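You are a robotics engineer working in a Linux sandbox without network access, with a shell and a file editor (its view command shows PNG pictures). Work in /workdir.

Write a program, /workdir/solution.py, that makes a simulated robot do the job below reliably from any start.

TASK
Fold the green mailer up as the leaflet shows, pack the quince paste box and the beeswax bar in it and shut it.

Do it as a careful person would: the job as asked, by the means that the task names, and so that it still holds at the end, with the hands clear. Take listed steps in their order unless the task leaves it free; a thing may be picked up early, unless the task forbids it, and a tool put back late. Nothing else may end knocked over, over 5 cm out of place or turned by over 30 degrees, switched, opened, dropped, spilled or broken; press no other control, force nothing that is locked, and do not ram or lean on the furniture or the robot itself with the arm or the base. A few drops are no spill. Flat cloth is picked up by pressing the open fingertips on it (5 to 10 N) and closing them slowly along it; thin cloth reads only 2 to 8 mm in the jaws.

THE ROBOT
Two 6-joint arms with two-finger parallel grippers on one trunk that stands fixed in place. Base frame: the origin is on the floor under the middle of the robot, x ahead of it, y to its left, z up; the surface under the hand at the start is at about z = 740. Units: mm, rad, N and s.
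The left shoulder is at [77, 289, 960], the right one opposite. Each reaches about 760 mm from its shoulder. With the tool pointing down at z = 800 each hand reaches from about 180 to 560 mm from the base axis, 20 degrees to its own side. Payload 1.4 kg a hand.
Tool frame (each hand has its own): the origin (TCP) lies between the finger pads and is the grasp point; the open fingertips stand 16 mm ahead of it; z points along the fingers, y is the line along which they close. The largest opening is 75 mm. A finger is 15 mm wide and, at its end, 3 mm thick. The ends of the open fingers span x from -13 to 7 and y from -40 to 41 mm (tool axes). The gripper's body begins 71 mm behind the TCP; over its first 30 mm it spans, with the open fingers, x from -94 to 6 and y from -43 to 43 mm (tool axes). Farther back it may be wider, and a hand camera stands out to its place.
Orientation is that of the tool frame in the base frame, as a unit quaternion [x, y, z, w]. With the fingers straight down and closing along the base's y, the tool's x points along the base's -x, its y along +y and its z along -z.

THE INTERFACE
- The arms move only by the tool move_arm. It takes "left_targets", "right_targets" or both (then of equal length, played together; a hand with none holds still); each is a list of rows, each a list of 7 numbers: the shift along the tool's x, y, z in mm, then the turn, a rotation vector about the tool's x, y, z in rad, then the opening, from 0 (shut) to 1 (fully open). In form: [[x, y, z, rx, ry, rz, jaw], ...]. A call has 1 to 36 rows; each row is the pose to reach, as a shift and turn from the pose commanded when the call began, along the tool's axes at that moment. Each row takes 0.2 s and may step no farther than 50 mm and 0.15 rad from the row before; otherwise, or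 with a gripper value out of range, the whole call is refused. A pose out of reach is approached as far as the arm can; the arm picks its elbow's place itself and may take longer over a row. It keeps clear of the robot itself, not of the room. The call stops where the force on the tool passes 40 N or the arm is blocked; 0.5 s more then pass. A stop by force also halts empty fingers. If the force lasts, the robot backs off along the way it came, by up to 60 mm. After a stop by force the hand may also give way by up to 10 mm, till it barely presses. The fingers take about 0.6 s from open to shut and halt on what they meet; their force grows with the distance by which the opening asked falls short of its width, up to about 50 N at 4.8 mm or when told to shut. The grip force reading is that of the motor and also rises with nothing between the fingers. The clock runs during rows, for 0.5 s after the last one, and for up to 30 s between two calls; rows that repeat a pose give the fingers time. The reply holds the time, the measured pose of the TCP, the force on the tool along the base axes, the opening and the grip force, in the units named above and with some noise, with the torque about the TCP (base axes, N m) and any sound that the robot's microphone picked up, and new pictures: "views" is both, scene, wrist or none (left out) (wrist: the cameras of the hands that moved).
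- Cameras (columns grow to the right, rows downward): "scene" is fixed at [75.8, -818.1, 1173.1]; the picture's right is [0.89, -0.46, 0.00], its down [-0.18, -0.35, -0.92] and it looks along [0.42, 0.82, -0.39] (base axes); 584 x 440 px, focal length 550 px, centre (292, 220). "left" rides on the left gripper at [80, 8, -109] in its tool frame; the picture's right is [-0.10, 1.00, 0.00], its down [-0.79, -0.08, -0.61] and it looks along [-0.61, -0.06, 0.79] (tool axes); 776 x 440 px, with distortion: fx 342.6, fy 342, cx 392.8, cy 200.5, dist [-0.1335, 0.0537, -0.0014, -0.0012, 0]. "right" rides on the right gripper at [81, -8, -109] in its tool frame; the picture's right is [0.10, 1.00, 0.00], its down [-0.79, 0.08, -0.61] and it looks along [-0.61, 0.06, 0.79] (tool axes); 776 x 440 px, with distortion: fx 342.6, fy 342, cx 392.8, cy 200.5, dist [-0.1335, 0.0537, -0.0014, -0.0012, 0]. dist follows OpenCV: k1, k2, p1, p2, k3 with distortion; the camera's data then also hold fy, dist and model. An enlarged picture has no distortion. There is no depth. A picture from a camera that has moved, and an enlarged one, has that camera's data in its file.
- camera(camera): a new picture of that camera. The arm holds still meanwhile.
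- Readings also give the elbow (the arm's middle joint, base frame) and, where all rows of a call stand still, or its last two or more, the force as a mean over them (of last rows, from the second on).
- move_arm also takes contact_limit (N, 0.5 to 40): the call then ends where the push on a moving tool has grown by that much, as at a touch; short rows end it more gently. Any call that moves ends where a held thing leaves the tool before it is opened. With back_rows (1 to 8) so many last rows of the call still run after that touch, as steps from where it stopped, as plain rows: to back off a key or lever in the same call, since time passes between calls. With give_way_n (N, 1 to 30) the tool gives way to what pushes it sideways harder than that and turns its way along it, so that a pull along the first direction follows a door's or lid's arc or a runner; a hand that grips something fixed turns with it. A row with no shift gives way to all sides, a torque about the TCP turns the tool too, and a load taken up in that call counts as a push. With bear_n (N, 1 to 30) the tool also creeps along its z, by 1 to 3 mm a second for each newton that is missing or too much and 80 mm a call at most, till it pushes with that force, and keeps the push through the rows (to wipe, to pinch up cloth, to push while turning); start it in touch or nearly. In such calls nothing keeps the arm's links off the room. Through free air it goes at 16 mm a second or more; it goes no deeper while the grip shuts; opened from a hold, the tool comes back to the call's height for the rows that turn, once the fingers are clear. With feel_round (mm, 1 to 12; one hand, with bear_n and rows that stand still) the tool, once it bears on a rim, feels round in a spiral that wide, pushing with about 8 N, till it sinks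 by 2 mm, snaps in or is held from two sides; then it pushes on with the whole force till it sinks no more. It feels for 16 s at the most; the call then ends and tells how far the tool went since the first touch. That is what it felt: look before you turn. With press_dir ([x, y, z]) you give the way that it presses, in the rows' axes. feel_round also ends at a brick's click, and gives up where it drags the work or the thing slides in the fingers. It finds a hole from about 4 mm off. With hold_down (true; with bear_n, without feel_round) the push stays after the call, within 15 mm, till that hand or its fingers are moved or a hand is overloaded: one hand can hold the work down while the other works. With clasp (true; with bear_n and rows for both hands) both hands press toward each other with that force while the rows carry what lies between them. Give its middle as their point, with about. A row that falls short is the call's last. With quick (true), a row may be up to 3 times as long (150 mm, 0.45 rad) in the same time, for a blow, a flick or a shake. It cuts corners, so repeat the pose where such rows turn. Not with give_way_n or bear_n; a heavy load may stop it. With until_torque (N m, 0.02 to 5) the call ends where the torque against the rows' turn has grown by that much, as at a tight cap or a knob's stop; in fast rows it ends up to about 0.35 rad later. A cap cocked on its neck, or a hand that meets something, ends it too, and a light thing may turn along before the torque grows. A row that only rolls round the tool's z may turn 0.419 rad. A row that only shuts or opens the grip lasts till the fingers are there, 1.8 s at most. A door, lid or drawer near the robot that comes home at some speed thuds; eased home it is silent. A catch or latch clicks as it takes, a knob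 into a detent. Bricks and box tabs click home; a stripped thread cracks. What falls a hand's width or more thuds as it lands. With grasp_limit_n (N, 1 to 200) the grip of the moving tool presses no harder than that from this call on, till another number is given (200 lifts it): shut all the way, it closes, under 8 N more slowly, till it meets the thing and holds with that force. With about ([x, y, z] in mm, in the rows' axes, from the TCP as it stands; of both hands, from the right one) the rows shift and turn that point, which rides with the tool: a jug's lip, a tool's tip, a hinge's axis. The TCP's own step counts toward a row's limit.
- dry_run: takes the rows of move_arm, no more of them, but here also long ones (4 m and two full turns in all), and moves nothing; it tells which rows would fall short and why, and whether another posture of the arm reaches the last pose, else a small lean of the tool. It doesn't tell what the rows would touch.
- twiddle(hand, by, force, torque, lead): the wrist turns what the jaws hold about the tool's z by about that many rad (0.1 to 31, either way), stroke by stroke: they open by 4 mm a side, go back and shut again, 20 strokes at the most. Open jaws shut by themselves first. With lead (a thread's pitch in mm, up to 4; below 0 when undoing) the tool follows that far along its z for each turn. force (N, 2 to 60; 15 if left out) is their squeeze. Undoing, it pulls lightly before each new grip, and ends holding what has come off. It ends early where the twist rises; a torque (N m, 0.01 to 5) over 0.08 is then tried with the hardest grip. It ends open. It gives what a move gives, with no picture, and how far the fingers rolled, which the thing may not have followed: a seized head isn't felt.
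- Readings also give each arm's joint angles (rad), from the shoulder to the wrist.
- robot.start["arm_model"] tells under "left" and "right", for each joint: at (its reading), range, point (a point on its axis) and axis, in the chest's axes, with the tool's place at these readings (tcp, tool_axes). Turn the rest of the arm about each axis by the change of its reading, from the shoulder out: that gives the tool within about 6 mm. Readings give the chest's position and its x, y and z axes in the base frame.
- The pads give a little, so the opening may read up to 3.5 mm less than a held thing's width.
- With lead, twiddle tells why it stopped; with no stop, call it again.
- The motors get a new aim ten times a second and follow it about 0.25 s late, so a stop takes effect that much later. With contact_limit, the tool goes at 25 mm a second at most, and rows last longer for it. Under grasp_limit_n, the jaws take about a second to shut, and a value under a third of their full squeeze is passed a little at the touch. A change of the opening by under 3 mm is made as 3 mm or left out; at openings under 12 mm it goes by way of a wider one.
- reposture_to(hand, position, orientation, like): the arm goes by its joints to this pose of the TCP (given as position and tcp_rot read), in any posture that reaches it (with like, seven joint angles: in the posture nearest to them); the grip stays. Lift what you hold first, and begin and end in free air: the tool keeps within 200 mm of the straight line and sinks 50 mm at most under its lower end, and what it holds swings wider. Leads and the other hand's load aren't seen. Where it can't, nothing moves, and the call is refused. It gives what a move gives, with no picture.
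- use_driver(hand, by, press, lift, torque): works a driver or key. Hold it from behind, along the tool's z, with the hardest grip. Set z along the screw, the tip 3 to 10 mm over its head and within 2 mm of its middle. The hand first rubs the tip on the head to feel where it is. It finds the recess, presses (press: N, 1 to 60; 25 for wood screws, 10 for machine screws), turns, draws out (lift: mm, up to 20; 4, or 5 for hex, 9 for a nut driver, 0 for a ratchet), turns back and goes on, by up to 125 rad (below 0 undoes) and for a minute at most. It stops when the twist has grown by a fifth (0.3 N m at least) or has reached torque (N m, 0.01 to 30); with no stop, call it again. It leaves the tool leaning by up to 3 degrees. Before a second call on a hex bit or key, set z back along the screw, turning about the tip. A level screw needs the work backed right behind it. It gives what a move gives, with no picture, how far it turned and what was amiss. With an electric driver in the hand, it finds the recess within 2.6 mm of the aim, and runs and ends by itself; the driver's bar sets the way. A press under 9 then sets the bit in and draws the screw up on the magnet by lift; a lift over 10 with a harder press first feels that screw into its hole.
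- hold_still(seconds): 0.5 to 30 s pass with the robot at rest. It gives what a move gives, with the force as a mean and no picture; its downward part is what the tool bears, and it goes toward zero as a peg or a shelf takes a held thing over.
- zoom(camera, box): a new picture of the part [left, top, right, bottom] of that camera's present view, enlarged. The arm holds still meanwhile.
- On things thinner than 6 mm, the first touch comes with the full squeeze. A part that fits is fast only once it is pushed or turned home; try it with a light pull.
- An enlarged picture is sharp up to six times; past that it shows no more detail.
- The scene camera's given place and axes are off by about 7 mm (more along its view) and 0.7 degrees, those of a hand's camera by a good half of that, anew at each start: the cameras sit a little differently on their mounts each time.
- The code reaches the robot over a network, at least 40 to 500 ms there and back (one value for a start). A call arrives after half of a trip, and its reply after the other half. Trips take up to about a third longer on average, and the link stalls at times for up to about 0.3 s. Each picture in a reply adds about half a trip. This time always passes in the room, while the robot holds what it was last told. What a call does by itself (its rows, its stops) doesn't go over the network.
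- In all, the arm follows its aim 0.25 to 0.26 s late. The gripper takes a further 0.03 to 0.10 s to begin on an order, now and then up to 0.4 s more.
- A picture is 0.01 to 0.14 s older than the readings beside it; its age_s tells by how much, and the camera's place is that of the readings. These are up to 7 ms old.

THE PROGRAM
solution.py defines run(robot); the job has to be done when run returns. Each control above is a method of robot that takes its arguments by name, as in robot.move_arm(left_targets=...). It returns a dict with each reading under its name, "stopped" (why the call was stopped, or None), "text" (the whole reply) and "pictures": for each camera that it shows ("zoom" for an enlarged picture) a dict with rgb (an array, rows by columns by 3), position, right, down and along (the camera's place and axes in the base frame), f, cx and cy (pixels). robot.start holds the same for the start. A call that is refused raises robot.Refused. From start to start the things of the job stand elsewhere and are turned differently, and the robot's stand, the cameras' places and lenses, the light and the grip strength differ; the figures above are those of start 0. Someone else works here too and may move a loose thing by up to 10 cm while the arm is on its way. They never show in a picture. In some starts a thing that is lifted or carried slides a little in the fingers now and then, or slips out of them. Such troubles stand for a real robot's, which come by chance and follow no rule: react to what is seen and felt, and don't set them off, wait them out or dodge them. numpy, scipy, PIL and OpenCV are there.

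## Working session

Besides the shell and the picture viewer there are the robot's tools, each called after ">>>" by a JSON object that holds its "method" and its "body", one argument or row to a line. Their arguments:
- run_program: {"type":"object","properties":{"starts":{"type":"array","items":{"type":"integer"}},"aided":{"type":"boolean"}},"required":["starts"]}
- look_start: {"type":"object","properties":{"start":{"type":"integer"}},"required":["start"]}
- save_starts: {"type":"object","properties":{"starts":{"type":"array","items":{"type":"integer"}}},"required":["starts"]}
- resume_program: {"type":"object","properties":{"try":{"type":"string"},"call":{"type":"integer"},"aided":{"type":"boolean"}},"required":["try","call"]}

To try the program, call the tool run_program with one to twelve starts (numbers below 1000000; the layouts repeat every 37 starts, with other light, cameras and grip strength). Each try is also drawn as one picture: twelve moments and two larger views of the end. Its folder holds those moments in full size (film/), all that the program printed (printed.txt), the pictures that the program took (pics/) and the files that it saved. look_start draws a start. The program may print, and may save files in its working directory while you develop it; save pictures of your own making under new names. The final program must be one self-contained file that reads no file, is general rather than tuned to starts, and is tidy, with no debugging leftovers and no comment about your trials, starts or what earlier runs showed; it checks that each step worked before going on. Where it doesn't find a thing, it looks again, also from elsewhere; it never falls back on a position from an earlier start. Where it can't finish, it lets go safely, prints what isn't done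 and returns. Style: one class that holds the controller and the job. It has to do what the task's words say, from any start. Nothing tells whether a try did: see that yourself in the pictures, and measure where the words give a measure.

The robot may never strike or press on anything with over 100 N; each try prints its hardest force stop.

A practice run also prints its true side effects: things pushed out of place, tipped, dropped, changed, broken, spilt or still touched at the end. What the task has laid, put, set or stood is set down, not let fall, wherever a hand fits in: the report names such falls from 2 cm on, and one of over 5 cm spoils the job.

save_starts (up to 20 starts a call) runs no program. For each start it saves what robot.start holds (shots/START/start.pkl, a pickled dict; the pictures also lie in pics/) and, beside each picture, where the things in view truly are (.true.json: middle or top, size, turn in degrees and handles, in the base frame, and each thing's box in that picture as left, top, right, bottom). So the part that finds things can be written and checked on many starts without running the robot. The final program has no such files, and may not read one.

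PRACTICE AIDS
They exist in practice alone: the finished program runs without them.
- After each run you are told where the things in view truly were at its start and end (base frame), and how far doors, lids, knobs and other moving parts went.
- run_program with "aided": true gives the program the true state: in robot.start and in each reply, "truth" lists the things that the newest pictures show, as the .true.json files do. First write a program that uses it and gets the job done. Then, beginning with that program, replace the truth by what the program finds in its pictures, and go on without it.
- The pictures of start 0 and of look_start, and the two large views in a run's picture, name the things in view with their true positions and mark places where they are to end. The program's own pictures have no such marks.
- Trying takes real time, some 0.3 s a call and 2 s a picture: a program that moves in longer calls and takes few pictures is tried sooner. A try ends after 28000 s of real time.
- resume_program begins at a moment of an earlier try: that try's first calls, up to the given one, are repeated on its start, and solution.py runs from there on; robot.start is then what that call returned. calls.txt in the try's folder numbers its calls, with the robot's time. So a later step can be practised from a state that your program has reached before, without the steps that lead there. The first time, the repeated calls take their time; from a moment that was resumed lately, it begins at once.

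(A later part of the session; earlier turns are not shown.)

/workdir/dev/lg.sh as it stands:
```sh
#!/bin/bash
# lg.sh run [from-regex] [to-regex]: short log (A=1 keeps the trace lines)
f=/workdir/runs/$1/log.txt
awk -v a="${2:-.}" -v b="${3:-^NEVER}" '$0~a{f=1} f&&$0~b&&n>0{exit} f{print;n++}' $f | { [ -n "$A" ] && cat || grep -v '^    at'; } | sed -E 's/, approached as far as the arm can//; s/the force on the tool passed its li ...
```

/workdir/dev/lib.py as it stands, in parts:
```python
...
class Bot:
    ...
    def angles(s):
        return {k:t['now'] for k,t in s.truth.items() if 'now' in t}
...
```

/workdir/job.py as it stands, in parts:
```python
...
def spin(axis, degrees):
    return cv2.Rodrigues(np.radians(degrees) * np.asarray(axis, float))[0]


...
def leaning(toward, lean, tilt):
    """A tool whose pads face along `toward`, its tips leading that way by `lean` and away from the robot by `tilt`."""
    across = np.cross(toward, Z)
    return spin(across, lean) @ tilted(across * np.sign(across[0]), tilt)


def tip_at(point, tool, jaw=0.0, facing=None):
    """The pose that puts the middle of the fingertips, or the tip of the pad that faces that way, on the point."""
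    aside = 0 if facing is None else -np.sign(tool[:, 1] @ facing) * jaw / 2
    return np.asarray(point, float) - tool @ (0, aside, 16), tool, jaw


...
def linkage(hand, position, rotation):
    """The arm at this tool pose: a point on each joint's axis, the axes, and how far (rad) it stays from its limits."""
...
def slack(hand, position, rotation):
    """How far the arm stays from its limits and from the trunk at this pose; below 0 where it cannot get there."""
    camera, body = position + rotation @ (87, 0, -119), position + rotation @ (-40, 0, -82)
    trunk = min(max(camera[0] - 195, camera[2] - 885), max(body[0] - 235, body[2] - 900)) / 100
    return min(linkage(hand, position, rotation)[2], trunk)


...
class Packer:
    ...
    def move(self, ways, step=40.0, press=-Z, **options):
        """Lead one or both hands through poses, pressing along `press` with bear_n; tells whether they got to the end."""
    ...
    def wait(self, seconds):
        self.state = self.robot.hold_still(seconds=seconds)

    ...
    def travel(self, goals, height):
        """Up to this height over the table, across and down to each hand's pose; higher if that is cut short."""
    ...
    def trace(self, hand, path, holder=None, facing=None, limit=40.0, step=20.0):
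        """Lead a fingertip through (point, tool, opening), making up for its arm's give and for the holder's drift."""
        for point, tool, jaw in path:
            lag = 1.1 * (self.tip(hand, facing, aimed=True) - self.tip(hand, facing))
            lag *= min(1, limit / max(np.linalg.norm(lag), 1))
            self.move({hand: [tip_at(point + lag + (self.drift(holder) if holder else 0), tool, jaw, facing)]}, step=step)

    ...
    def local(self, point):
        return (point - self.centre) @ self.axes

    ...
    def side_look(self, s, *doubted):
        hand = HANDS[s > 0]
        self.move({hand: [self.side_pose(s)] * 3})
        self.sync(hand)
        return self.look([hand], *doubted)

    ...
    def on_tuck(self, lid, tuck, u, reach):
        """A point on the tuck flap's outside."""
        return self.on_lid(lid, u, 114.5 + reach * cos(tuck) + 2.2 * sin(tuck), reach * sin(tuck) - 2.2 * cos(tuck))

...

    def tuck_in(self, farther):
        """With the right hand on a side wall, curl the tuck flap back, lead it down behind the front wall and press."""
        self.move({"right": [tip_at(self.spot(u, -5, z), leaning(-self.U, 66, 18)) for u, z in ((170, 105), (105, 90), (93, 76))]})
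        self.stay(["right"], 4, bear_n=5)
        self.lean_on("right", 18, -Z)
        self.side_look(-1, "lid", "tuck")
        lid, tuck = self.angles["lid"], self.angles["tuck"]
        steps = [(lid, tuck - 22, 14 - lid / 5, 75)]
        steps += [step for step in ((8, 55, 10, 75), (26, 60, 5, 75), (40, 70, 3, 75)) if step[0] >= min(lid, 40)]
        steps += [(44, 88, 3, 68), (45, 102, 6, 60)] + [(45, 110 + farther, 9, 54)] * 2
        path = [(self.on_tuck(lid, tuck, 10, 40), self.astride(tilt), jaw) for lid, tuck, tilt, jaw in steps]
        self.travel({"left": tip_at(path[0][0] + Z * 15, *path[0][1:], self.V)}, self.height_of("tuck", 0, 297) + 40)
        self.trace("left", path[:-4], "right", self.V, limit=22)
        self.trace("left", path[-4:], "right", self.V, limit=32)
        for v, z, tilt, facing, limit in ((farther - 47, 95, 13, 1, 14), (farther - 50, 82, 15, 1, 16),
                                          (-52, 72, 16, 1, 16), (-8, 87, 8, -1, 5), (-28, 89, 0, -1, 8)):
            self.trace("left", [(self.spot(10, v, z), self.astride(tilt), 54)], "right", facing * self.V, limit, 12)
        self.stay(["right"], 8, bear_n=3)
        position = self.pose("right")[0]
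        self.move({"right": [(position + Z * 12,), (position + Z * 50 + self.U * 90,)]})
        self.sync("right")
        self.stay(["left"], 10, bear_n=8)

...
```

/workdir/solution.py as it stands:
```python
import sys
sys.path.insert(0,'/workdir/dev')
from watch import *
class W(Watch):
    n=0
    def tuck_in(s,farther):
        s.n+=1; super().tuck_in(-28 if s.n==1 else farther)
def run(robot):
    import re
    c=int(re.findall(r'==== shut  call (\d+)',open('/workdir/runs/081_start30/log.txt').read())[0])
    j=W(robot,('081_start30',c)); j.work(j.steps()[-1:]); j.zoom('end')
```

View /workdir/runs/085_start30/film.png

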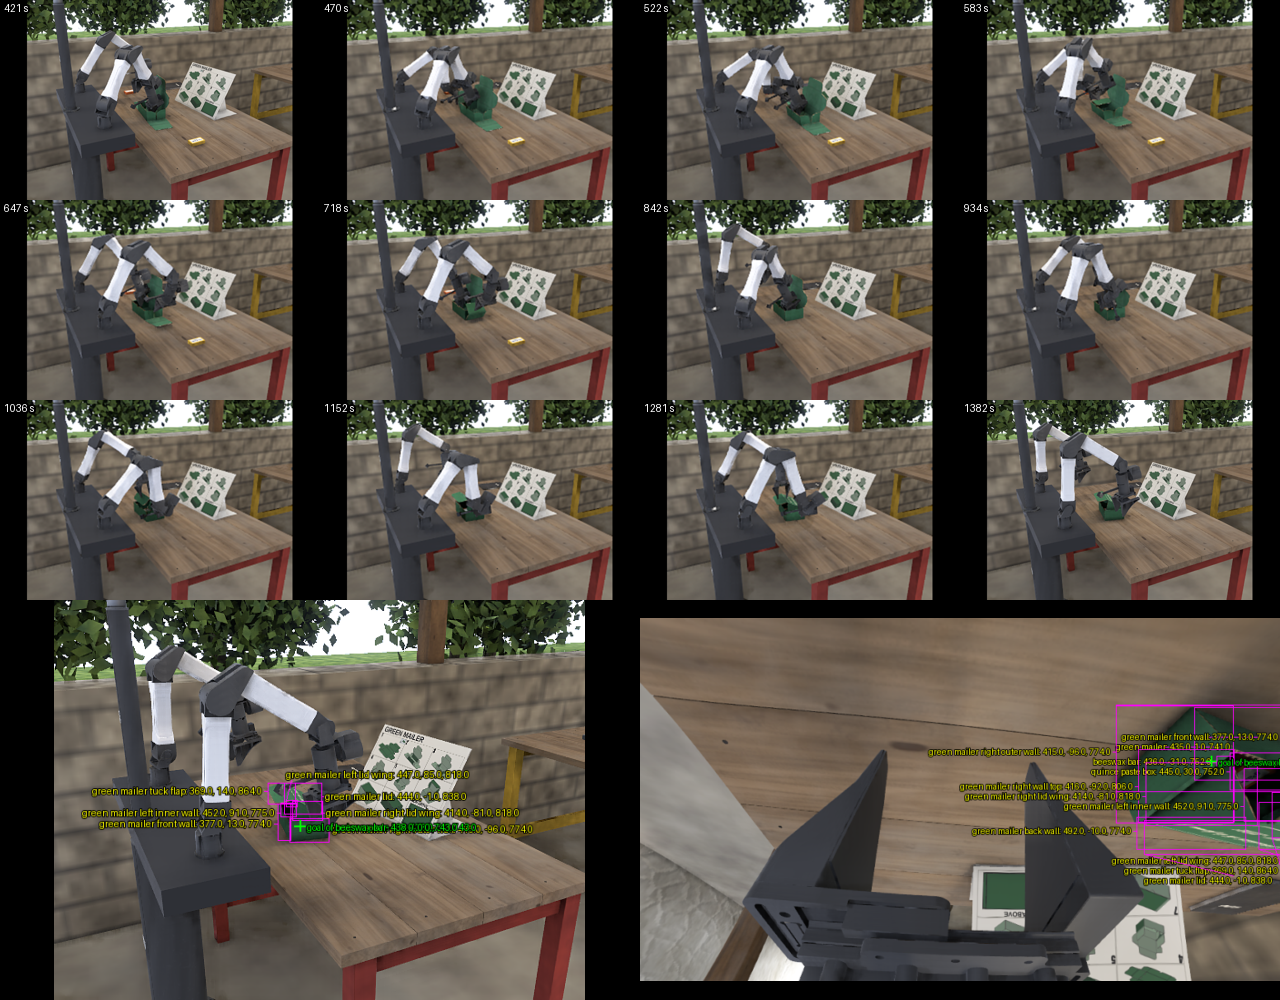

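```bash
cd /workdir && python3 - <<'E'
s=open('job.py').read()
s=s.replace('''    def tuck_in(self, farther):
''','''    def reopen(self):
        """Push on the tuck flap's edge till a half-shut lid stands up again, which also bends the flap anew."""
        tool = leaning(self.U, 22, 18)
        edges = [self.on_tuck(self.angles["lid"], self.angles["tuck"], -15, reach) for reach in (85, 58)]
        edges += [self.on_tuck(lid, tuck, -15, 58) for lid, tuck in ((46, 78), (30, 98), (10, 102), (-12, 102))]
        path = [(edge + tool @ (17.7, 0, 13.8), tool, 0) for edge in edges]
        self.travel({"left": tip_at(*path[0])}, 160)
        self.trace("left", path[1:], "right", limit=22)
        self.wait(3)
        self.move({"left": [tip_at(path[-1][0] - self.V * 70 - self.U * u + Z * 10, tool) for u in (0, 150)]}, step=15)
        self.angles.update(lid=5, tuck=55)

    def tuck_in(self, farther):
''')
s=s.replace('''        self.side_look(-1, "lid", "tuck")
        lid, tuck = self.angles["lid"], self.angles["tuck"]
''','''        self.side_look(-1, "lid", "tuck")
        if self.angles["lid"] > 35:
            self.reopen()
            self.side_look(-1, "lid", "tuck")
        lid, tuck = self.angles["lid"], self.angles["tuck"]
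''')
open('job.py','w').write(s)
E
cat dev/watch.py; cat > /tmp/t.py <<'E'
import sys; sys.path.insert(0,'/workdir')
from job import *
class P(Packer):
    def __init__(s): pass
p=P(); p.centre=np.array([426,-9,740.]); p.axes=spin(Z,-90); p.U,p.V=p.axes[:,0],p.axes[:,1]
for cx in (405,426,445):
  p.centre[0]=cx
  tool = leaning(p.U, 22, 18)
  edges=[p.on_tuck(55,45,-15,r) for r in (85,58)]+[p.on_tuck(l,t,-15,58) for l,t in ((46, 78), (30, 98), (10, 102), (-12, 102))]
  pts=[e+tool@(17.7,0,13.8) for e in edges]
  pts+= [pts[-1]-p.V*70-p.U*u+Z*10 for u in (0,150)]
  for q in pts:
    pos,R,_=tip_at(q,tool)
    print(cx,np.round(p.local(q)),round(linkage('left',pos,R)[2],2),round(slack('left',pos,R),2), np.round(pos+R@(87,0,-119)))
E
python3 /tmp/t.py
```

```text
import sys,os,time,pickle,traceback,numpy as np
sys.path.insert(0,'/workdir')
import job
from job import *
np.set_printoptions(precision=1,suppress=True,linewidth=170)
I=lambda x: np.round(x).astype(int).tolist()
N={'front wall':'front','back wall':'back','lid':'lid','tuck flap':'tuck'}
for w,sg in (('left',-1),('right',1)):
    for a,b in (('front ear','front ear'),('back ear','back ear'),('lid wing','wing'),('outer wall','outer'),('wall top','rim'),('inner wall','inner')): N[w+' '+a]=(b,sg)
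def nm(n): return n if isinstance(n,str) else 'LR'[n[1]>0]+{'front ear':'fe','back ear':'be','wing':'w','outer':'o','rim':'r','inner':'i'}[n[0]]
KEEP='flaws mount aim jaw pressing anchor clicks place home centre axes U V angles loose parked gauge'.split()
class Watch(Packer):
    gauge=(0,np.zeros(3)); count=0; scene=None; rescue=False; last={}; quiet=False
    def __init__(s,robot,resume=None):
        sys.stdout=open('log.txt','w',buffering=1); s.truth={}; s.calls=0
        class R:
            Refused=robot.Refused
            def __getattr__(_,k):
                f=getattr(robot,k)
                if not callable(f): return f
                def g(**kw):
                    s.calls+=1
                    try: r=f(**kw)
                    except robot.Refused as e: print('  !! REFUSED',str(e)[:200]); raise
                    s.absorb(r)
                    if k=='move_arm':
                        ex=[l[:150] for l in r['text'].split('\n') if l and not l.startswith(('left_','right_','time','chest','left joints allow','right joints allow','stops so far')) and 'changed by as much' not in l]
                        if ex: print('  !!',s.calls,r['time'],ex)
                    return r
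                return g
        r=R(); st=robot.start; s.absorb(st)
        if resume:
            d=pickle.load(open(f'/workdir/runs/{resume[0]}/at{resume[1]}.pkl','rb')); s.calls=resume[1]
            r.start={**r.hold_still(seconds=0.5)}
        super().__init__(r)
        if resume: s.__dict__.update(d)
        s.scene=s.scene or st.get('pictures',{}).get('scene')
    def absorb(s,r):
        for t in r.get('truth',[]) or []: s.truth[t['name'].replace('green mailer ','')]=t
    def mark(s,tag):
        print(f'==== {tag} call {s.calls} t {s.state["time"]} {time.strftime("%H:%M:%S")}')
        pickle.dump({**{k:getattr(s,k) for k in KEEP},'scene':s.scene and {k:v for k,v in s.scene.items() if k!='rgb'}},open(f'at{s.calls}.pkl','wb'))
    def mine(s,t): return np.r_[(spin(Z,s.gauge[0])@np.array(t['centre'])+s.gauge[1])[:2],t['yaw']+s.gauge[0]]
    def true_angles(s): return {N[k]:t['now'] for k,t in s.truth.items() if k in N}
    def fit_arms(s,shots):
        r=super().fit_arms(shots); print('calib',np.round(r,2).tolist(),s.mount,s.flaws,s.place)
        if s.truth:
            t=s.truth['green mailer']; d=wrap(s.place[2]-t['yaw']); s.gauge=(d,s.centre-spin(Z,d)@np.array(t['centre'])); print('gauge',s.gauge)
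        return r
    def snap(s,h):
        v=super().snap(h); v['raw']={k:x for k,x in v.items() if k not in('green','excess','wood')}; return v
    def changes(s):
        a=s.true_angles(); d={nm(k):round(v) for k,v in a.items() if abs(v-s.last.get(k,0))>=1.5}; s.last={**s.last,**{k:v for k,v in a.items() if nm(k) in d}}
        return ' '.join(f'{k}={v}' for k,v in d.items())
    def recognise(s,views,*doubted):
        before=s.place,dict(s.angles); fits=[]; f0=job.fit_mailer
        job.fit_mailer=lambda *a: fits.append(f0(*a)) or fits[-1]
        ok=super().recognise(views,*doubted); job.fit_mailer=f0; s.count+=1
        d=dict(views=[v['raw'] for v in views],flaws=s.flaws,mount=s.mount,before=before,doubted=doubted,after=(s.place,dict(s.angles)),tag=sys._getframe(2).f_code.co_name)
        line=f"  look{s.count:02d} {'+'.join(v['hand'][0] for v in views)} {[round(float(f[0]),2) for f in fits]} {I(s.place)}"
        if s.truth:
            T,A=s.mine(s.truth['green mailer']),s.true_angles(); d.update(truth=T,angles=A); e=s.place-T; e[2]=wrap(e[2])
            line+=f' err {I(e)} '+' '.join(f"{nm(k)}={s.angles.get(k,0):.0f}({A.get(k,0):.0f})" for k in fits[0][2])+' | '+s.changes()
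            if np.linalg.norm(e[:2])>10 or abs(e[2])>4 or not ok: line+='  ** BAD'
        else: line+=' '+' '.join(f"{nm(k)}={s.angles.get(k,0):.0f}" for k in fits[0][2])
        print(line); pickle.dump(d,open('look%02d.pkl'%s.count,'wb'))
        return ok
    def zoom(s,tag='',size=520,P=None):
        if s.centre is None or not s.truth: return
        c=s.scene; P=s.spot(0,20,70) if P is None else P
        d=np.array(P)-c['position']; z=d@c['along']; u=c['cx']+c['f']*(d@c['right'])/z; v=c['cy']+c['f']*(d@c['down'])/z
        w=min(c['f']*size/z/2,291); h=w*440/584; u=np.clip(u,w,584-w); v=np.clip(v,h,440-h)
        s.robot.zoom(camera='scene',box=[int(u-w),int(v-h),int(u+w),int(v+h)])
        t=s.truth['green mailer']; e=s.place-s.mine(t); e[2]=wrap(e[2])
        print(f"  #{s.calls} {tag} off {I(e)} tilt {t['tilt']}",s.changes())
    def show(s,tag,h,facing=None):
        if s.centre is None: return
        a=s.local(s.tip(h,facing,True)); m=s.local(s.tip(h,facing))
        print(' ',tag,h[0],I(m),'lag',I(a-m),'F',I(np.array(s.state[h+'_contact_force'])@s.axes),'open',s.opening(h))
    def trace(s,hand,path,holder=None,facing=None,*a,**k):
        for p in path:
            super().trace(hand,[p],holder,facing,*a,**k)
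            drift=(s.tip(holder)-s.anchor[holder])*(1,1,0) if holder else 0
            m=s.local(s.tip(hand,facing)); F=lambda h:I(np.array(s.state[h+'_contact_force'])@s.axes)
            print('    at',I(m),'err',I(m-s.local(p[0]+drift)),'lag',I(s.local(s.tip(hand,facing,True))-m),'F',F(hand),*(('holder',I(s.local(s.tip(holder))),F(holder)) if holder else ()))
        if s.ZOOM_TRACE & {sys._getframe(1).f_code.co_name}: s.zoom('traced')
    ZOOM_TRACE={'push_front','fold_back','roll_side','fold_wing','tuck_in'}
    def move(s,ways,*a,**k):
        r=super().move(ways,*a,**k); who=sys._getframe(1).f_code.co_name
        if who in('stay','shift'): who=sys._getframe(2).f_code.co_name
        for h,w in ways.items():
            if 'bear_n' in k and who not in('lean_on','<genexpr>') and who!='land' or len(w[-1])>2 and w[-1][2]==0 and 0.9<s.opening(h)<60 and who not in('travel','trace'): s.show(who,h)
        return r
    def lean_on(s,h,*a):
        super().lean_on(h,*a); s.show('lean',h)
    def take(s,name,*a):
        r=super().take(name,*a); print('  took',name,r[0],r[1],'truth',s.mine(s.truth[name]) if name in s.truth else '',s.opening(r[0])); return r
    def seat(s,h,name,v):
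        r=super().seat(h,name,v); t=s.truth.get(name); print('  seat',r,*((s.local(np.r_[s.mine(t)[:2],t['centre'][2]])-s.local(s.tip(h)),t['tilt']) if t else ())); return r
    def travel(s,goals,height):
        c=s.calls; super().travel(goals,height)
        off={h:(round(np.linalg.norm(s.aim[h][0]-g[0])),round(np.degrees(Rotation.from_matrix(s.aim[h][1].T@g[1]).magnitude()))) for h,g in goals.items()}
        if s.calls>c+1 or any(a>15 or b>6 for a,b in off.values()): print('  !! travel',sys._getframe(1).f_code.co_name,s.calls-c,off)
    def contains(s,name,views):
        r=super().contains(name,views); t=s.truth.get(name)
        print('  contains',r,*((s.local(np.r_[s.mine(t)[:2],t['centre'][2]]),t['tilt'],t['yaw']) if t else ())); return r
def _wrap(name,zoom):
    def f(s,*a,**k):
        s.mark(name+' '+' '.join(str(x) for x in a if isinstance(x,(int,str))))
        r=getattr(Packer,name)(s,*a,**k)
        if zoom: s.zoom(name)
        return r
    setattr(Watch,name,f)
for n in 'prepare park lay_out drag fold_front fold_back face_robot swing_home fold_ears steady fold_ear stand_up fold_sides fold_side crease_rim roll_side pack_goods pack fold_wings crease_tuck bend_tuck shut draw carry_in'.split(): _wrap(n,False)
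for n in 'raise_side fold_wing tuck_in'.split(): _wrap(n,True)
def go(robot,resume=None,first=None,last=None):
    j=Watch(robot,resume); steps=j.steps(); names=[getattr(f,'__name__') for _,f in Packer.steps(Packer.__new__(Packer))]
    j.work(steps[names.index(first) if first else 0:names.index(last)+1 if last else None]); j.zoom('end')
    return j
405 [  -8. -131.  102.] 1.14 0.46 [149.  37. 936.]
405 [  -8. -105.  107.] 1.19 0.56 [176.  37. 941.]
405 [ -8. -85.  98.] 1.23 0.47 [195.  37. 932.]
405 [ -8. -58. 114.] 1.18 0.64 [223.  37. 949.]
405 [ -8. -28. 142.] 1.04 0.91 [252.  37. 976.]
405 [ -8.  12. 163.] 0.9 0.9 [293.  37. 998.]
405 [ -8. -58. 173.] 0.95 0.95 [ 223.   37. 1008.]
405 [-158.  -58.  173.] 0.91 0.91 [ 223.  187. 1008.]
426 [  -8. -131.  102.] 1.18 0.51 [170.  37. 936.]
426 [  -8. -105.  107.] 1.23 0.56 [197.  37. 941.]
426 [ -8. -85.  98.] 1.25 0.47 [216.  37. 932.]
426 [ -8. -58. 114.] 1.15 0.64 [244.  37. 949.]
426 [ -8. -28. 142.] 1.01 0.91 [273.  37. 976.]
426 [ -8.  12. 163.] 0.87 0.87 [314.  37. 998.]
426 [ -8. -58. 173.] 0.93 0.93 [ 244.   37. 1008.]
426 [-158.  -58.  173.] 0.9 0.9 [ 244.  187. 1008.]
445 [  -8. -131.  102.] 1.22 0.51 [189.  37. 936.]
445 [  -8. -105.  107.] 1.22 0.56 [216.  37. 941.]
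445 [ -8. -85.  98.] 1.23 0.47 [235.  37. 932.]
445 [ -8. -58. 114.] 1.13 0.68 [263.  37. 949.]
445 [ -8. -28. 142.] 0.98 0.97 [292.  37. 976.]
445 [ -8.  12. 163.] 0.83 0.83 [333.  37. 998.]
445 [ -8. -58. 173.] 0.91 0.91 [ 263.   37. 1008.]
445 [-158.  -58.  173.] 0.89 0.89 [ 263.  187. 1008.]
```

>>> {"method": "resume_program", "body": {
  "try": "081_start30",
  "call": 707,
  "aided": true
}}

```text
start 30: the program ran to its end; ended at 1169 s after 93 calls; force stops 0; side effects: none; picture: runs/086_start30/film.png
truly, at the start (base frame, mm): green mailer middle [435.0, -60.0, 741.0], turned 150.0 degrees; quince paste box middle [500.0, 375.0, 749.0], turned 54.0 degrees; green mailer inside top [433.0, -63.0, 743.0], turned 150.0 degrees; beeswax bar middle [447.0, -418.0, 749.0], turned -154.0 degrees; green mailer tuck flap middle [303.0, -292.0, 741.0], turned to -0.0 degrees (shut 90.0, open 0.0); green mailer lid middle [345.0, -217.0, 741.0], turned to -0.0 degrees (shut 90.0, open 0.0); green mailer left lid wing middle [442.0, -273.0, 741.0], turned to 0.0 degrees (shut 90.0, open 0.0); green mailer right lid wing middle [249.0, -163.0, 741.0], turned to 0.0 degrees (shut 90.0, open 0.0)
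truly, at the end (base frame, mm): green mailer middle [412.0, -2.0, 741.0], turned -88.0 degrees; green mailer right wall top middle [414.0, -97.0, 806.0], turned to 93.7 degrees (shut 90.0, open 0.0); green mailer left wall top middle [409.0, 93.0, 806.0], turned to 90.5 degrees (shut 90.0, open 0.0); green mailer right outer wall middle [414.0, -100.0, 774.0], turned to 89.6 degrees (shut 90.0, open 0.0); green mailer right inner wall middle [414.0, -93.0, 774.0], turned to 85.6 degrees (shut 90.0, open 0.0); green mailer left outer wall middle [409.0, 97.0, 774.0], turned to 89.6 degrees (shut 90.0, open 0.0); green mailer right lid wing middle [415.0, -86.0, 780.0], turned to 95.3 degrees (shut 90.0, open 0.0); green mailer left inner wall middle [409.0, 90.0, 774.0], turned to 88.8 degrees (shut 90.0, open 0.0); green mailer left lid wing middle [410.0, 83.0, 780.0], turned to 94.7 degrees (shut 90.0, open 0.0); green mailer lid middle [412.0, -2.0, 804.0], turned to 91.5 degrees (shut 90.0, open 0.0); green mailer front wall middle [352.0, -3.0, 774.0], turned to 89.4 degrees (shut 90.0, open 0.0); green mailer tuck flap middle [355.0, -3.0, 773.0], turned to 88.1 degrees (shut 90.0, open 0.0); green mailer back wall middle [470.0, 0.0, 774.0], turned to 90.8 degrees (shut 90.0, open 0.0)
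truly, parts that move: green mailer tuck flap turns from 90 (shut) to 0 (open) degrees: -0 at the start, -0 to 117.5 on the way, 88.1 at the end; green mailer lid turns from 90 (shut) to 0 (open) degrees: -0 at the start, -14.7 to 91.5 on the way, 91.5 at the end; green mailer left lid wing turns from 90 (shut) to 0 (open) degrees: 0 at the start, 0 to 94.8 on the way, 94.7 at the end; green mailer right lid wing turns from 90 (shut) to 0 (open) degrees: 0 at the start, 0 to 124.9 on the way, 95.3 at the end; green mailer right wall top turns from 90 (shut) to 0 (open) degrees: 92.1 at the start, 92.1 to 94.2 on the way, 93.7 at the end; green mailer right outer wall turns from 90 (shut) to 0 (open) degrees: 89.6 at the start, 89.6 to 90.4 on the way, 89.6 at the end; green mailer left wall top turns from 90 (shut) to 0 (open) degrees: 90.8 at the start, 90.5 to 90.8 on the way, 90.5 at the end; green mailer right inner wall turns from 90 (shut) to 0 (open) degrees: 87.2 at the start, 85.6 to 87.3 on the way, 85.6 at the end
```

```bash
cd /workdir && A=1 W=170 dev/lg.sh 086_start30 2>/dev/null | grep -v '^ *$' | sed -n '22,90p'
```

```text
    at [10,-10,88] err [1,-2,1] lag [-3,7,-2] F [-1,-7,3] holder [81,-10,66] [6,-2,21]
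  #734 traced off [2,-2,0] Rw=115 tuck=69 lid=76
    at [9,-14,93] err [0,13,4] lag [-3,-6,-6] F [-2,-4,2] holder [81,-10,66] [5,0,20]
  #736 traced off [2,-2,0] Rw=110 tuck=56 lid=73
  tuck_in r [83,-9,67] lag [6,2,-2] F [0,2,7] open 0.0
  tuck_in l [8,-44,75] lag [-2,-3,-2] F [0,-1,5] open 53.5
  #740 tuck_in off [2,0,0] Rw=95 tuck=50 lid=86
  shut l [8,-44,71] lag [-2,-3,-4] F [-2,-3,16] open 53.1
  look02 l+r [0.92] [426,-7,-90] err [1,0,-1] lid=57(55) tuck=43(45) | tuck=45 lid=55
==== tuck_in 3 call 748 t1078
  tuck_in r [90,-7,70] lag [3,2,-2] F [2,-2,4] open 0.0
  lean r [86,-7,67] lag [7,2,-6] F [5,-2,16] open 0.0
  look03 l [0.93] [427,-7,-90] err [3,-2,-1] lid=57(54) tuck=42(45) | 
    at [-9,-107,106] err [-1,0,0] lag [1,0,0] F [-1,-4,-1] holder [85,-9,66] [6,-1,19]
    at [-9,-90,97] err [-1,-5,-1] lag [1,5,1] F [-2,-3,0] holder [86,-9,66] [6,-1,19]
    at [-10,-62,112] err [-1,-4,-2] lag [3,9,3] F [0,-4,0] holder [85,-9,66] [5,-1,18]
    at [-10,-26,143] err [-1,2,1] lag [5,8,2] F [-3,-6,1] holder [85,-9,66] [6,0,19]
    at [-8,19,166] err [0,6,2] lag [5,2,0] F [-3,-6,2] holder [85,-9,66] [6,1,18]
  look04 l [0.77] [428,-5,-90] err [4,0,-1] lid=7(8) tuck=58(58) | tuck=58 lid=8
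    at [10,20,211] err [0,0,0] lag [0,0,0] F [-2,-3,-1] holder [87,-10,66] [5,0,19]
    at [7,9,199] err [-2,1,-1] lag [3,-1,1] F [5,8,3] holder [87,-10,66] [5,-1,19]
    at [9,-31,173] err [-1,1,-1] lag [4,-1,2] F [4,6,2] holder [87,-10,66] [6,0,19]
    at [10,-56,142] err [0,-3,0] lag [4,1,3] F [-3,-4,0] holder [87,-10,66] [6,-1,19]
  #771 traced off [4,0,-1] tuck=66 lid=45
    at [9,-56,127] err [-1,-4,4] lag [5,6,-1] F [-1,-2,4] holder [87,-10,66] [5,2,19]
    at [9,-52,113] err [-1,-6,-2] lag [7,13,1] F [-1,-1,3] holder [87,-10,66] [5,0,18]
    at [9,-44,110] err [-1,-5,-1] lag [9,19,3] F [-4,-6,3] holder [87,-10,66] [4,1,19]
    at [10,-39,111] err [0,0,0] lag [9,20,3] F [0,-1,4] holder [87,-10,66] [4,0,19]
  #776 traced off [3,0,-1] tuck=118 lid=51
    at [10,-45,92] err [0,0,-3] lag [6,13,5] F [2,1,1] holder [87,-10,66] [6,0,19]
  #778 traced off [3,0,-1] lid=61
    at [10,-46,83] err [1,1,1] lag [6,13,4] F [1,0,4] holder [87,-10,66] [5,0,20]
  #780 traced off [3,0,-1] lid=66
    at [10,-46,76] err [0,6,4] lag [6,8,0] F [-2,-4,7] holder [87,-10,66] [6,-1,19]
  #782 traced off [3,0,-1] lid=70
    at [12,4,91] err [2,12,4] lag [1,-8,-3] F [0,0,4] holder [87,-10,66] [6,0,20]
  #784 traced off [3,0,-1] lid=69
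    at [13,-14,91] err [4,14,2] lag [-3,-22,-5] F [0,4,2] holder [87,-10,66] [5,0,19]
  #786 traced off [4,0,-1] Rw=98 tuck=104 lid=71 back=91
  tuck_in r [88,-9,68] lag [8,2,-2] F [-1,3,8] open 0.0
  tuck_in l [15,-53,70] lag [-4,-10,-2] F [0,1,3] open 54.5
  #790 tuck_in off [11,1,-2] Rw=95 tuck=92 lid=88
  shut l [14,-52,64] lag [-3,-10,-4] F [-2,-1,19] open 54.1
  look05 l+r [0.86] [420,-5,-89] err [1,1,0] lid=86(92) tuck=86(88) | tuck=88 lid=92
The mailer is folded,packed and shut.
  #800 end off [1,1,0] 
```

```bash
cd /workdir && cp job.py solution.py && cp job.py dev/job_087.py && python3 dev/t_fake.py | tail -5; ls runs | sed 's/.*start//' | sort -n | uniq | tr '\n' ' '; echo; ls shots 2>/dev/null | tr '\n' ' '
```

```text
fold the side walls 304 calls 530 s 38 pics
pack the goods 340 calls 588 s 54 pics
crease the tuck flap 367 calls 632 s 59 pics
fold the wings 419 calls 717 s 69 pics
shut the lid 446 calls 781 s 72 pics
0 1 2 3 4 5 6 7 8 9 10 11 12 13 14 15 16 17 18 19 20 21 22 23 24 25 26 27 28 29 30 31 37 38 41 42 43 45 47 48 50 53 67 74 75 78 111 115 
0 1 10 11 12 13 14 15 16 17 18 19 2 3 30 37 38 39 4 40 41 42 43 44 45 46 47 48 49 5 50 51 52 53 54 55 56 6 7 74 75 76 77 78 79 8 80 81 82 83 84 85 86 87 88 89 9 90 91 92 93 
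```

>>> {"method": "run_program", "body": {
  "starts": [32,33,34,35,36,104,113,120,125,130,134,138]
}}

```text
start 32: the program ran to its end; ended at 1289 s after 839 calls; force stops 1, the hardest at 40 N; side effects: none; picture: runs/087_start32/film.png
truly, at the start (base frame, mm): green mailer middle [368.0, 160.0, 741.0], turned 132.0 degrees; quince paste box middle [429.0, 478.0, 749.0], turned 153.0 degrees; green mailer inside top [365.0, 157.0, 743.0], turned 132.0 degrees; beeswax bar middle [469.0, -291.0, 749.0], turned 172.0 degrees; green mailer right inner wall middle [232.0, 309.0, 741.0], turned to 0.0 degrees (shut 90.0, open 0.0); green mailer right wall top middle [255.0, 283.0, 741.0], turned to 0.0 degrees (shut 90.0, open 0.0); green mailer right front ear middle [353.0, 310.0, 741.0], turned to -0.0 degrees (shut 90.0, open 0.0); green mailer right outer wall middle [280.0, 256.0, 741.0], turned to -0.0 degrees (shut 90.0, open 0.0); green mailer right back ear middle [220.0, 188.0, 741.0], turned to 0.0 degrees (shut 90.0, open 0.0); green mailer left lid wing middle [309.0, -45.0, 741.0], turned to 0.0 degrees (shut 90.0, open 0.0)
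truly, at the end (base frame, mm): green mailer middle [446.0, 1.0, 741.0], turned -96.0 degrees; quince paste box middle [434.0, 464.0, 749.0], turned -180.0 degrees; green mailer inside top [450.0, 1.0, 743.0], turned -96.0 degrees; beeswax bar middle [445.0, -455.0, 749.0], turned -179.0 degrees; green mailer right inner wall middle [424.0, -200.0, 743.0], turned to -0.1 degrees (shut 90.0, open 0.0); green mailer right wall top middle [428.0, -165.0, 742.0], turned to -0.1 degrees (shut 90.0, open 0.0); green mailer left wall top middle [461.0, 139.0, 796.0], turned to 34.2 degrees (shut 90.0, open 0.0); green mailer right outer wall middle [432.0, -129.0, 742.0], turned to 0.7 degrees (shut 90.0, open 0.0); green mailer right lid wing middle [509.0, -117.0, 863.0], turned to -0.6 degrees (shut 90.0, open 0.0); green mailer left inner wall middle [458.0, 109.0, 810.0], turned to 75.4 degrees (shut 90.0, open 0.0); green mailer right front ear middle [402.0, -91.0, 774.0], turned to 86.3 degrees (shut 90.0, open 0.0); green mailer left front ear middle [423.0, 100.0, 774.0], turned to 87.5 degrees (shut 90.0, open 0.0); green mailer left outer wall middle [459.0, 119.0, 767.0], turned to 51.8 degrees (shut 90.0, open 0.0); green mailer right back ear middle [472.0, -99.0, 775.0], turned to 85.5 degrees (shut 90.0, open 0.0); green mailer left lid wing middle [533.0, 103.0, 863.0], turned to -0.7 degrees (shut 90.0, open 0.0); green mailer left back ear middle [492.0, 93.0, 775.0], turned to 86.8 degrees (shut 90.0, open 0.0)
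truly, parts that move: green mailer right inner wall turns from 90 (shut) to 0 (open) degrees: 0 at the start, -0.1 to 0 on the way, -0.1 at the end; green mailer right wall top turns from 90 (shut) to 0 (open) degrees: 0 at the start, -0.1 to 0.1 on the way, -0.1 at the end; green mailer right front ear turns from 90 (shut) to 0 (open) degrees: -0 at the start, -31.5 to 155.2 on the way, 86.3 at the end; green mailer right outer wall turns from 90 (shut) to 0 (open) degrees: -0 at the start, -0 to 1.5 on the way, 0.7 at the end; green mailer right back ear turns from 90 (shut) to 0 (open) degrees: 0 at the start, -18.6 to 157.2 on the way, 85.5 at the end; green mailer left lid wing turns from 90 (shut) to 0 (open) degrees: 0 at the start, -1.5 to 0.5 on the way, -0.7 at the end; green mailer back wall turns from 90 (shut) to 0 (open) degrees: -0 at the start, -0 to 144.2 on the way, 83.9 at the end; green mailer lid turns from 90 (shut) to 0 (open) degrees: -0 at the start, -22.8 to 61 on the way, -2.6 at the end
Stopped, as a side wall does not lock. Not done: fold the side walls, pack the goods, crease the tuck flap, fold the wings, shut the lid.

start 33: the program ran to its end; ended at 899 s after 597 calls; force stops 1, the hardest at 40 N; side effects: none; picture: runs/087_start33/film.png
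truly, at the start (base frame, mm): green mailer middle [388.0, 37.0, 741.0], turned -10.0 degrees; quince paste box middle [261.0, 297.0, 749.0], turned 24.0 degrees; green mailer inside top [389.0, 41.0, 743.0], turned -10.0 degrees; beeswax bar middle [286.0, -158.0, 749.0], turned -17.0 degrees; green mailer front wall middle [373.0, -52.0, 741.0], turned to 0.0 degrees (shut 90.0, open 0.0); green mailer left front ear middle [254.0, -31.0, 741.0], turned to -0.0 degrees (shut 90.0, open 0.0); green mailer left outer wall middle [259.0, 59.0, 741.0], turned to -0.0 degrees (shut 90.0, open 0.0); green mailer right front ear middle [493.0, -72.0, 741.0], turned to -0.0 degrees (shut 90.0, open 0.0); green mailer left wall top middle [224.0, 65.0, 741.0], turned to 0.0 degrees (shut 90.0, open 0.0); green mailer left lid wing middle [309.0, 236.0, 741.0], turned to 0.0 degrees (shut 90.0, open 0.0); green mailer left inner wall middle [189.0, 71.0, 741.0], turned to 0.0 degrees (shut 90.0, open 0.0); green mailer left back ear middle [284.0, 147.0, 741.0], turned to 0.0 degrees (shut 90.0, open 0.0); green mailer lid middle [419.0, 216.0, 741.0], turned to -0.0 degrees (shut 90.0, open 0.0); green mailer right outer wall middle [518.0, 16.0, 741.0], turned to -0.0 degrees (shut 90.0, open 0.0); green mailer back wall middle [404.0, 128.0, 741.0], turned to -0.0 degrees (shut 90.0, open 0.0); green mailer tuck flap middle [433.0, 301.0, 741.0], turned to -0.0 degrees (shut 90.0, open 0.0)
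truly, at the end (base frame, mm): green mailer middle [415.0, 8.0, 741.0], turned -91.0 degrees; green mailer right wall top middle [413.0, -87.0, 806.0], turned to 94.0 degrees (shut 90.0, open 0.0); green mailer left wall top middle [417.0, 104.0, 806.0], turned to 92.7 degrees (shut 90.0, open 0.0); green mailer right outer wall middle [413.0, -90.0, 774.0], turned to 89.6 degrees (shut 90.0, open 0.0); green mailer left outer wall middle [417.0, 107.0, 774.0], turned to 89.6 degrees (shut 90.0, open 0.0); green mailer right inner wall middle [413.0, -83.0, 774.0], turned to 85.3 degrees (shut 90.0, open 0.0); green mailer left inner wall middle [417.0, 100.0, 774.0], turned to 86.7 degrees (shut 90.0, open 0.0); green mailer right lid wing middle [415.0, -76.0, 780.0], turned to 95.4 degrees (shut 90.0, open 0.0); green mailer left lid wing middle [418.0, 94.0, 780.0], turned to 94.5 degrees (shut 90.0, open 0.0); green mailer front wall middle [356.0, 10.0, 774.0], turned to 89.5 degrees (shut 90.0, open 0.0); green mailer tuck flap middle [359.0, 9.0, 773.0], turned to 88.1 degrees (shut 90.0, open 0.0); green mailer lid middle [416.0, 8.0, 804.0], turned to 91.5 degrees (shut 90.0, open 0.0); green mailer back wall middle [474.0, 7.0, 774.0], turned to 90.8 degrees (shut 90.0, open 0.0)
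truly, parts that move: green mailer front wall turns from 90 (shut) to 0 (open) degrees: 0 at the start, 0 to 148.6 on the way, 89.5 at the end; green mailer left front ear turns from 90 (shut) to 0 (open) degrees: -0 at the start, -29 to 154.1 on the way, 89.5 at the end; green mailer left outer wall turns from 90 (shut) to 0 (open) degrees: -0 at the start, -0 to 90.4 on the way, 89.6 at the end; green mailer right front ear turns from 90 (shut) to 0 (open) degrees: -0 at the start, -29 to 154.4 on the way, 89.5 at the end; green mailer left wall top turns from 90 (shut) to 0 (open) degrees: 0 at the start, -1.4 to 99.3 on the way, 92.7 at the end; green mailer left lid wing turns from 90 (shut) to 0 (open) degrees: 0 at the start, -1.6 to 172 on the way, 94.5 at the end; green mailer left inner wall turns from 90 (shut) to 0 (open) degrees: 0 at the start, -0.1 to 111.8 on the way, 86.7 at the end; green mailer left back ear turns from 90 (shut) to 0 (open) degrees: 0 at the start, -40.3 to 151.9 on the way, 89.5 at the end
The mailer is folded, packed and shut.

start 34: the program ran to its end; ended at 1597 s after 953 calls; force stops 0; side effects: none; picture: runs/087_start34/film.png
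truly, at the start (base frame, mm): green mailer middle [511.0, -18.0, 741.0], turned 87.0 degrees; quince paste box middle [531.0, 368.0, 749.0], turned -18.0 degrees; green mailer inside top [507.0, -18.0, 743.0], turned 87.0 degrees; beeswax bar middle [452.0, -374.0, 749.0], turned -135.0 degrees; green mailer left inner wall middle [500.0, -220.0, 741.0], turned to 0.0 degrees (shut 90.0, open 0.0); green mailer left lid wing middle [323.0, -120.0, 741.0], turned to 0.0 degrees (shut 90.0, open 0.0); green mailer right inner wall middle [522.0, 183.0, 741.0], turned to 0.0 degrees (shut 90.0, open 0.0); green mailer left back ear middle [414.0, -135.0, 741.0], turned to 0.0 degrees (shut 90.0, open 0.0)
truly, at the end (base frame, mm): green mailer middle [437.0, -2.0, 741.0], turned -87.0 degrees; quince paste box middle [487.0, 460.0, 749.0], turned 1.0 degrees; green mailer inside top [441.0, -2.0, 743.0], turned -87.0 degrees; beeswax bar middle [492.0, -456.0, 749.0], turned -179.0 degrees; green mailer right wall top middle [444.0, -141.0, 796.0], turned to 34.2 degrees (shut 90.0, open 0.0); green mailer right inner wall middle [443.0, -111.0, 811.0], turned to 72.9 degrees (shut 90.0, open 0.0); green mailer right outer wall middle [443.0, -121.0, 767.0], turned to 51.8 degrees (shut 90.0, open 0.0); green mailer right front ear middle [409.0, -99.0, 773.0], turned to 89.0 degrees (shut 90.0, open 0.0); green mailer left wall top middle [431.0, 93.0, 806.0], turned to 91.7 degrees (shut 90.0, open 0.0); green mailer left lid wing middle [496.0, 113.0, 864.0], turned to -0.3 degrees (shut 90.0, open 0.0); green mailer left front ear middle [399.0, 91.0, 773.0], turned to 89.5 degrees (shut 90.0, open 0.0); green mailer right lid wing middle [509.0, -109.0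, 864.0], turned to -1.5 degrees (shut 90.0, open 0.0); green mailer left outer wall middle [431.0, 96.0, 774.0], turned to 89.6 degrees (shut 90.0, open 0.0); green mailer left inner wall middle [431.0, 89.0, 774.0], turned to 87.7 degrees (shut 90.0, open 0.0); green mailer left back ear middle [464.0, 95.0, 773.0], turned to 89.5 degrees (shut 90.0, open 0.0); green mailer right back ear middle [475.0, -96.0, 773.0], turned to 88.4 degrees (shut 90.0, open 0.0)
truly, parts that move: green mailer left inner wall turns from 90 (shut) to 0 (open) degrees: 0 at the start, -0.1 to 109.4 on the way, 87.7 at the end; green mailer left lid wing turns from 90 (shut) to 0 (open) degrees: 0 at the start, -1.8 to 0.1 on the way, -0.3 at the end; green mailer right inner wall turns from 90 (shut) to 0 (open) degrees: 0 at the start, -0.1 to 136.8 on the way, 72.9 at the end; green mailer left back ear turns from 90 (shut) to 0 (open) degrees: 0 at the start, -29.2 to 151.3 on the way, 89.5 at the end; green mailer right lid wing turns from 90 (shut) to 0 (open) degrees: 0 at the start, -2.3 to 0.3 on the way, -1.5 at the end; green mailer right back ear turns from 90 (shut) to 0 (open) degrees: -0 at the start, -29.2 to 156 on the way, 88.4 at the end; green mailer lid turns from 90 (shut) to 0 (open) degrees: -0 at the start, -28 to 66 on the way, -4.8 at the end; green mailer tuck flap turns from 90 (shut) to 0 (open) degrees: -0 at the start, -0.5 to 12.3 on the way, -0.2 at the end
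Stopped, as a side wall does not lock. Not done: fold the side walls, pack the goods, crease the tuck flap, fold the wings, shut the lid.

start 35: the program ran to its end; ended at 943 s after 631 calls; force stops 0; side effects: none; picture: runs/087_start35/film.png
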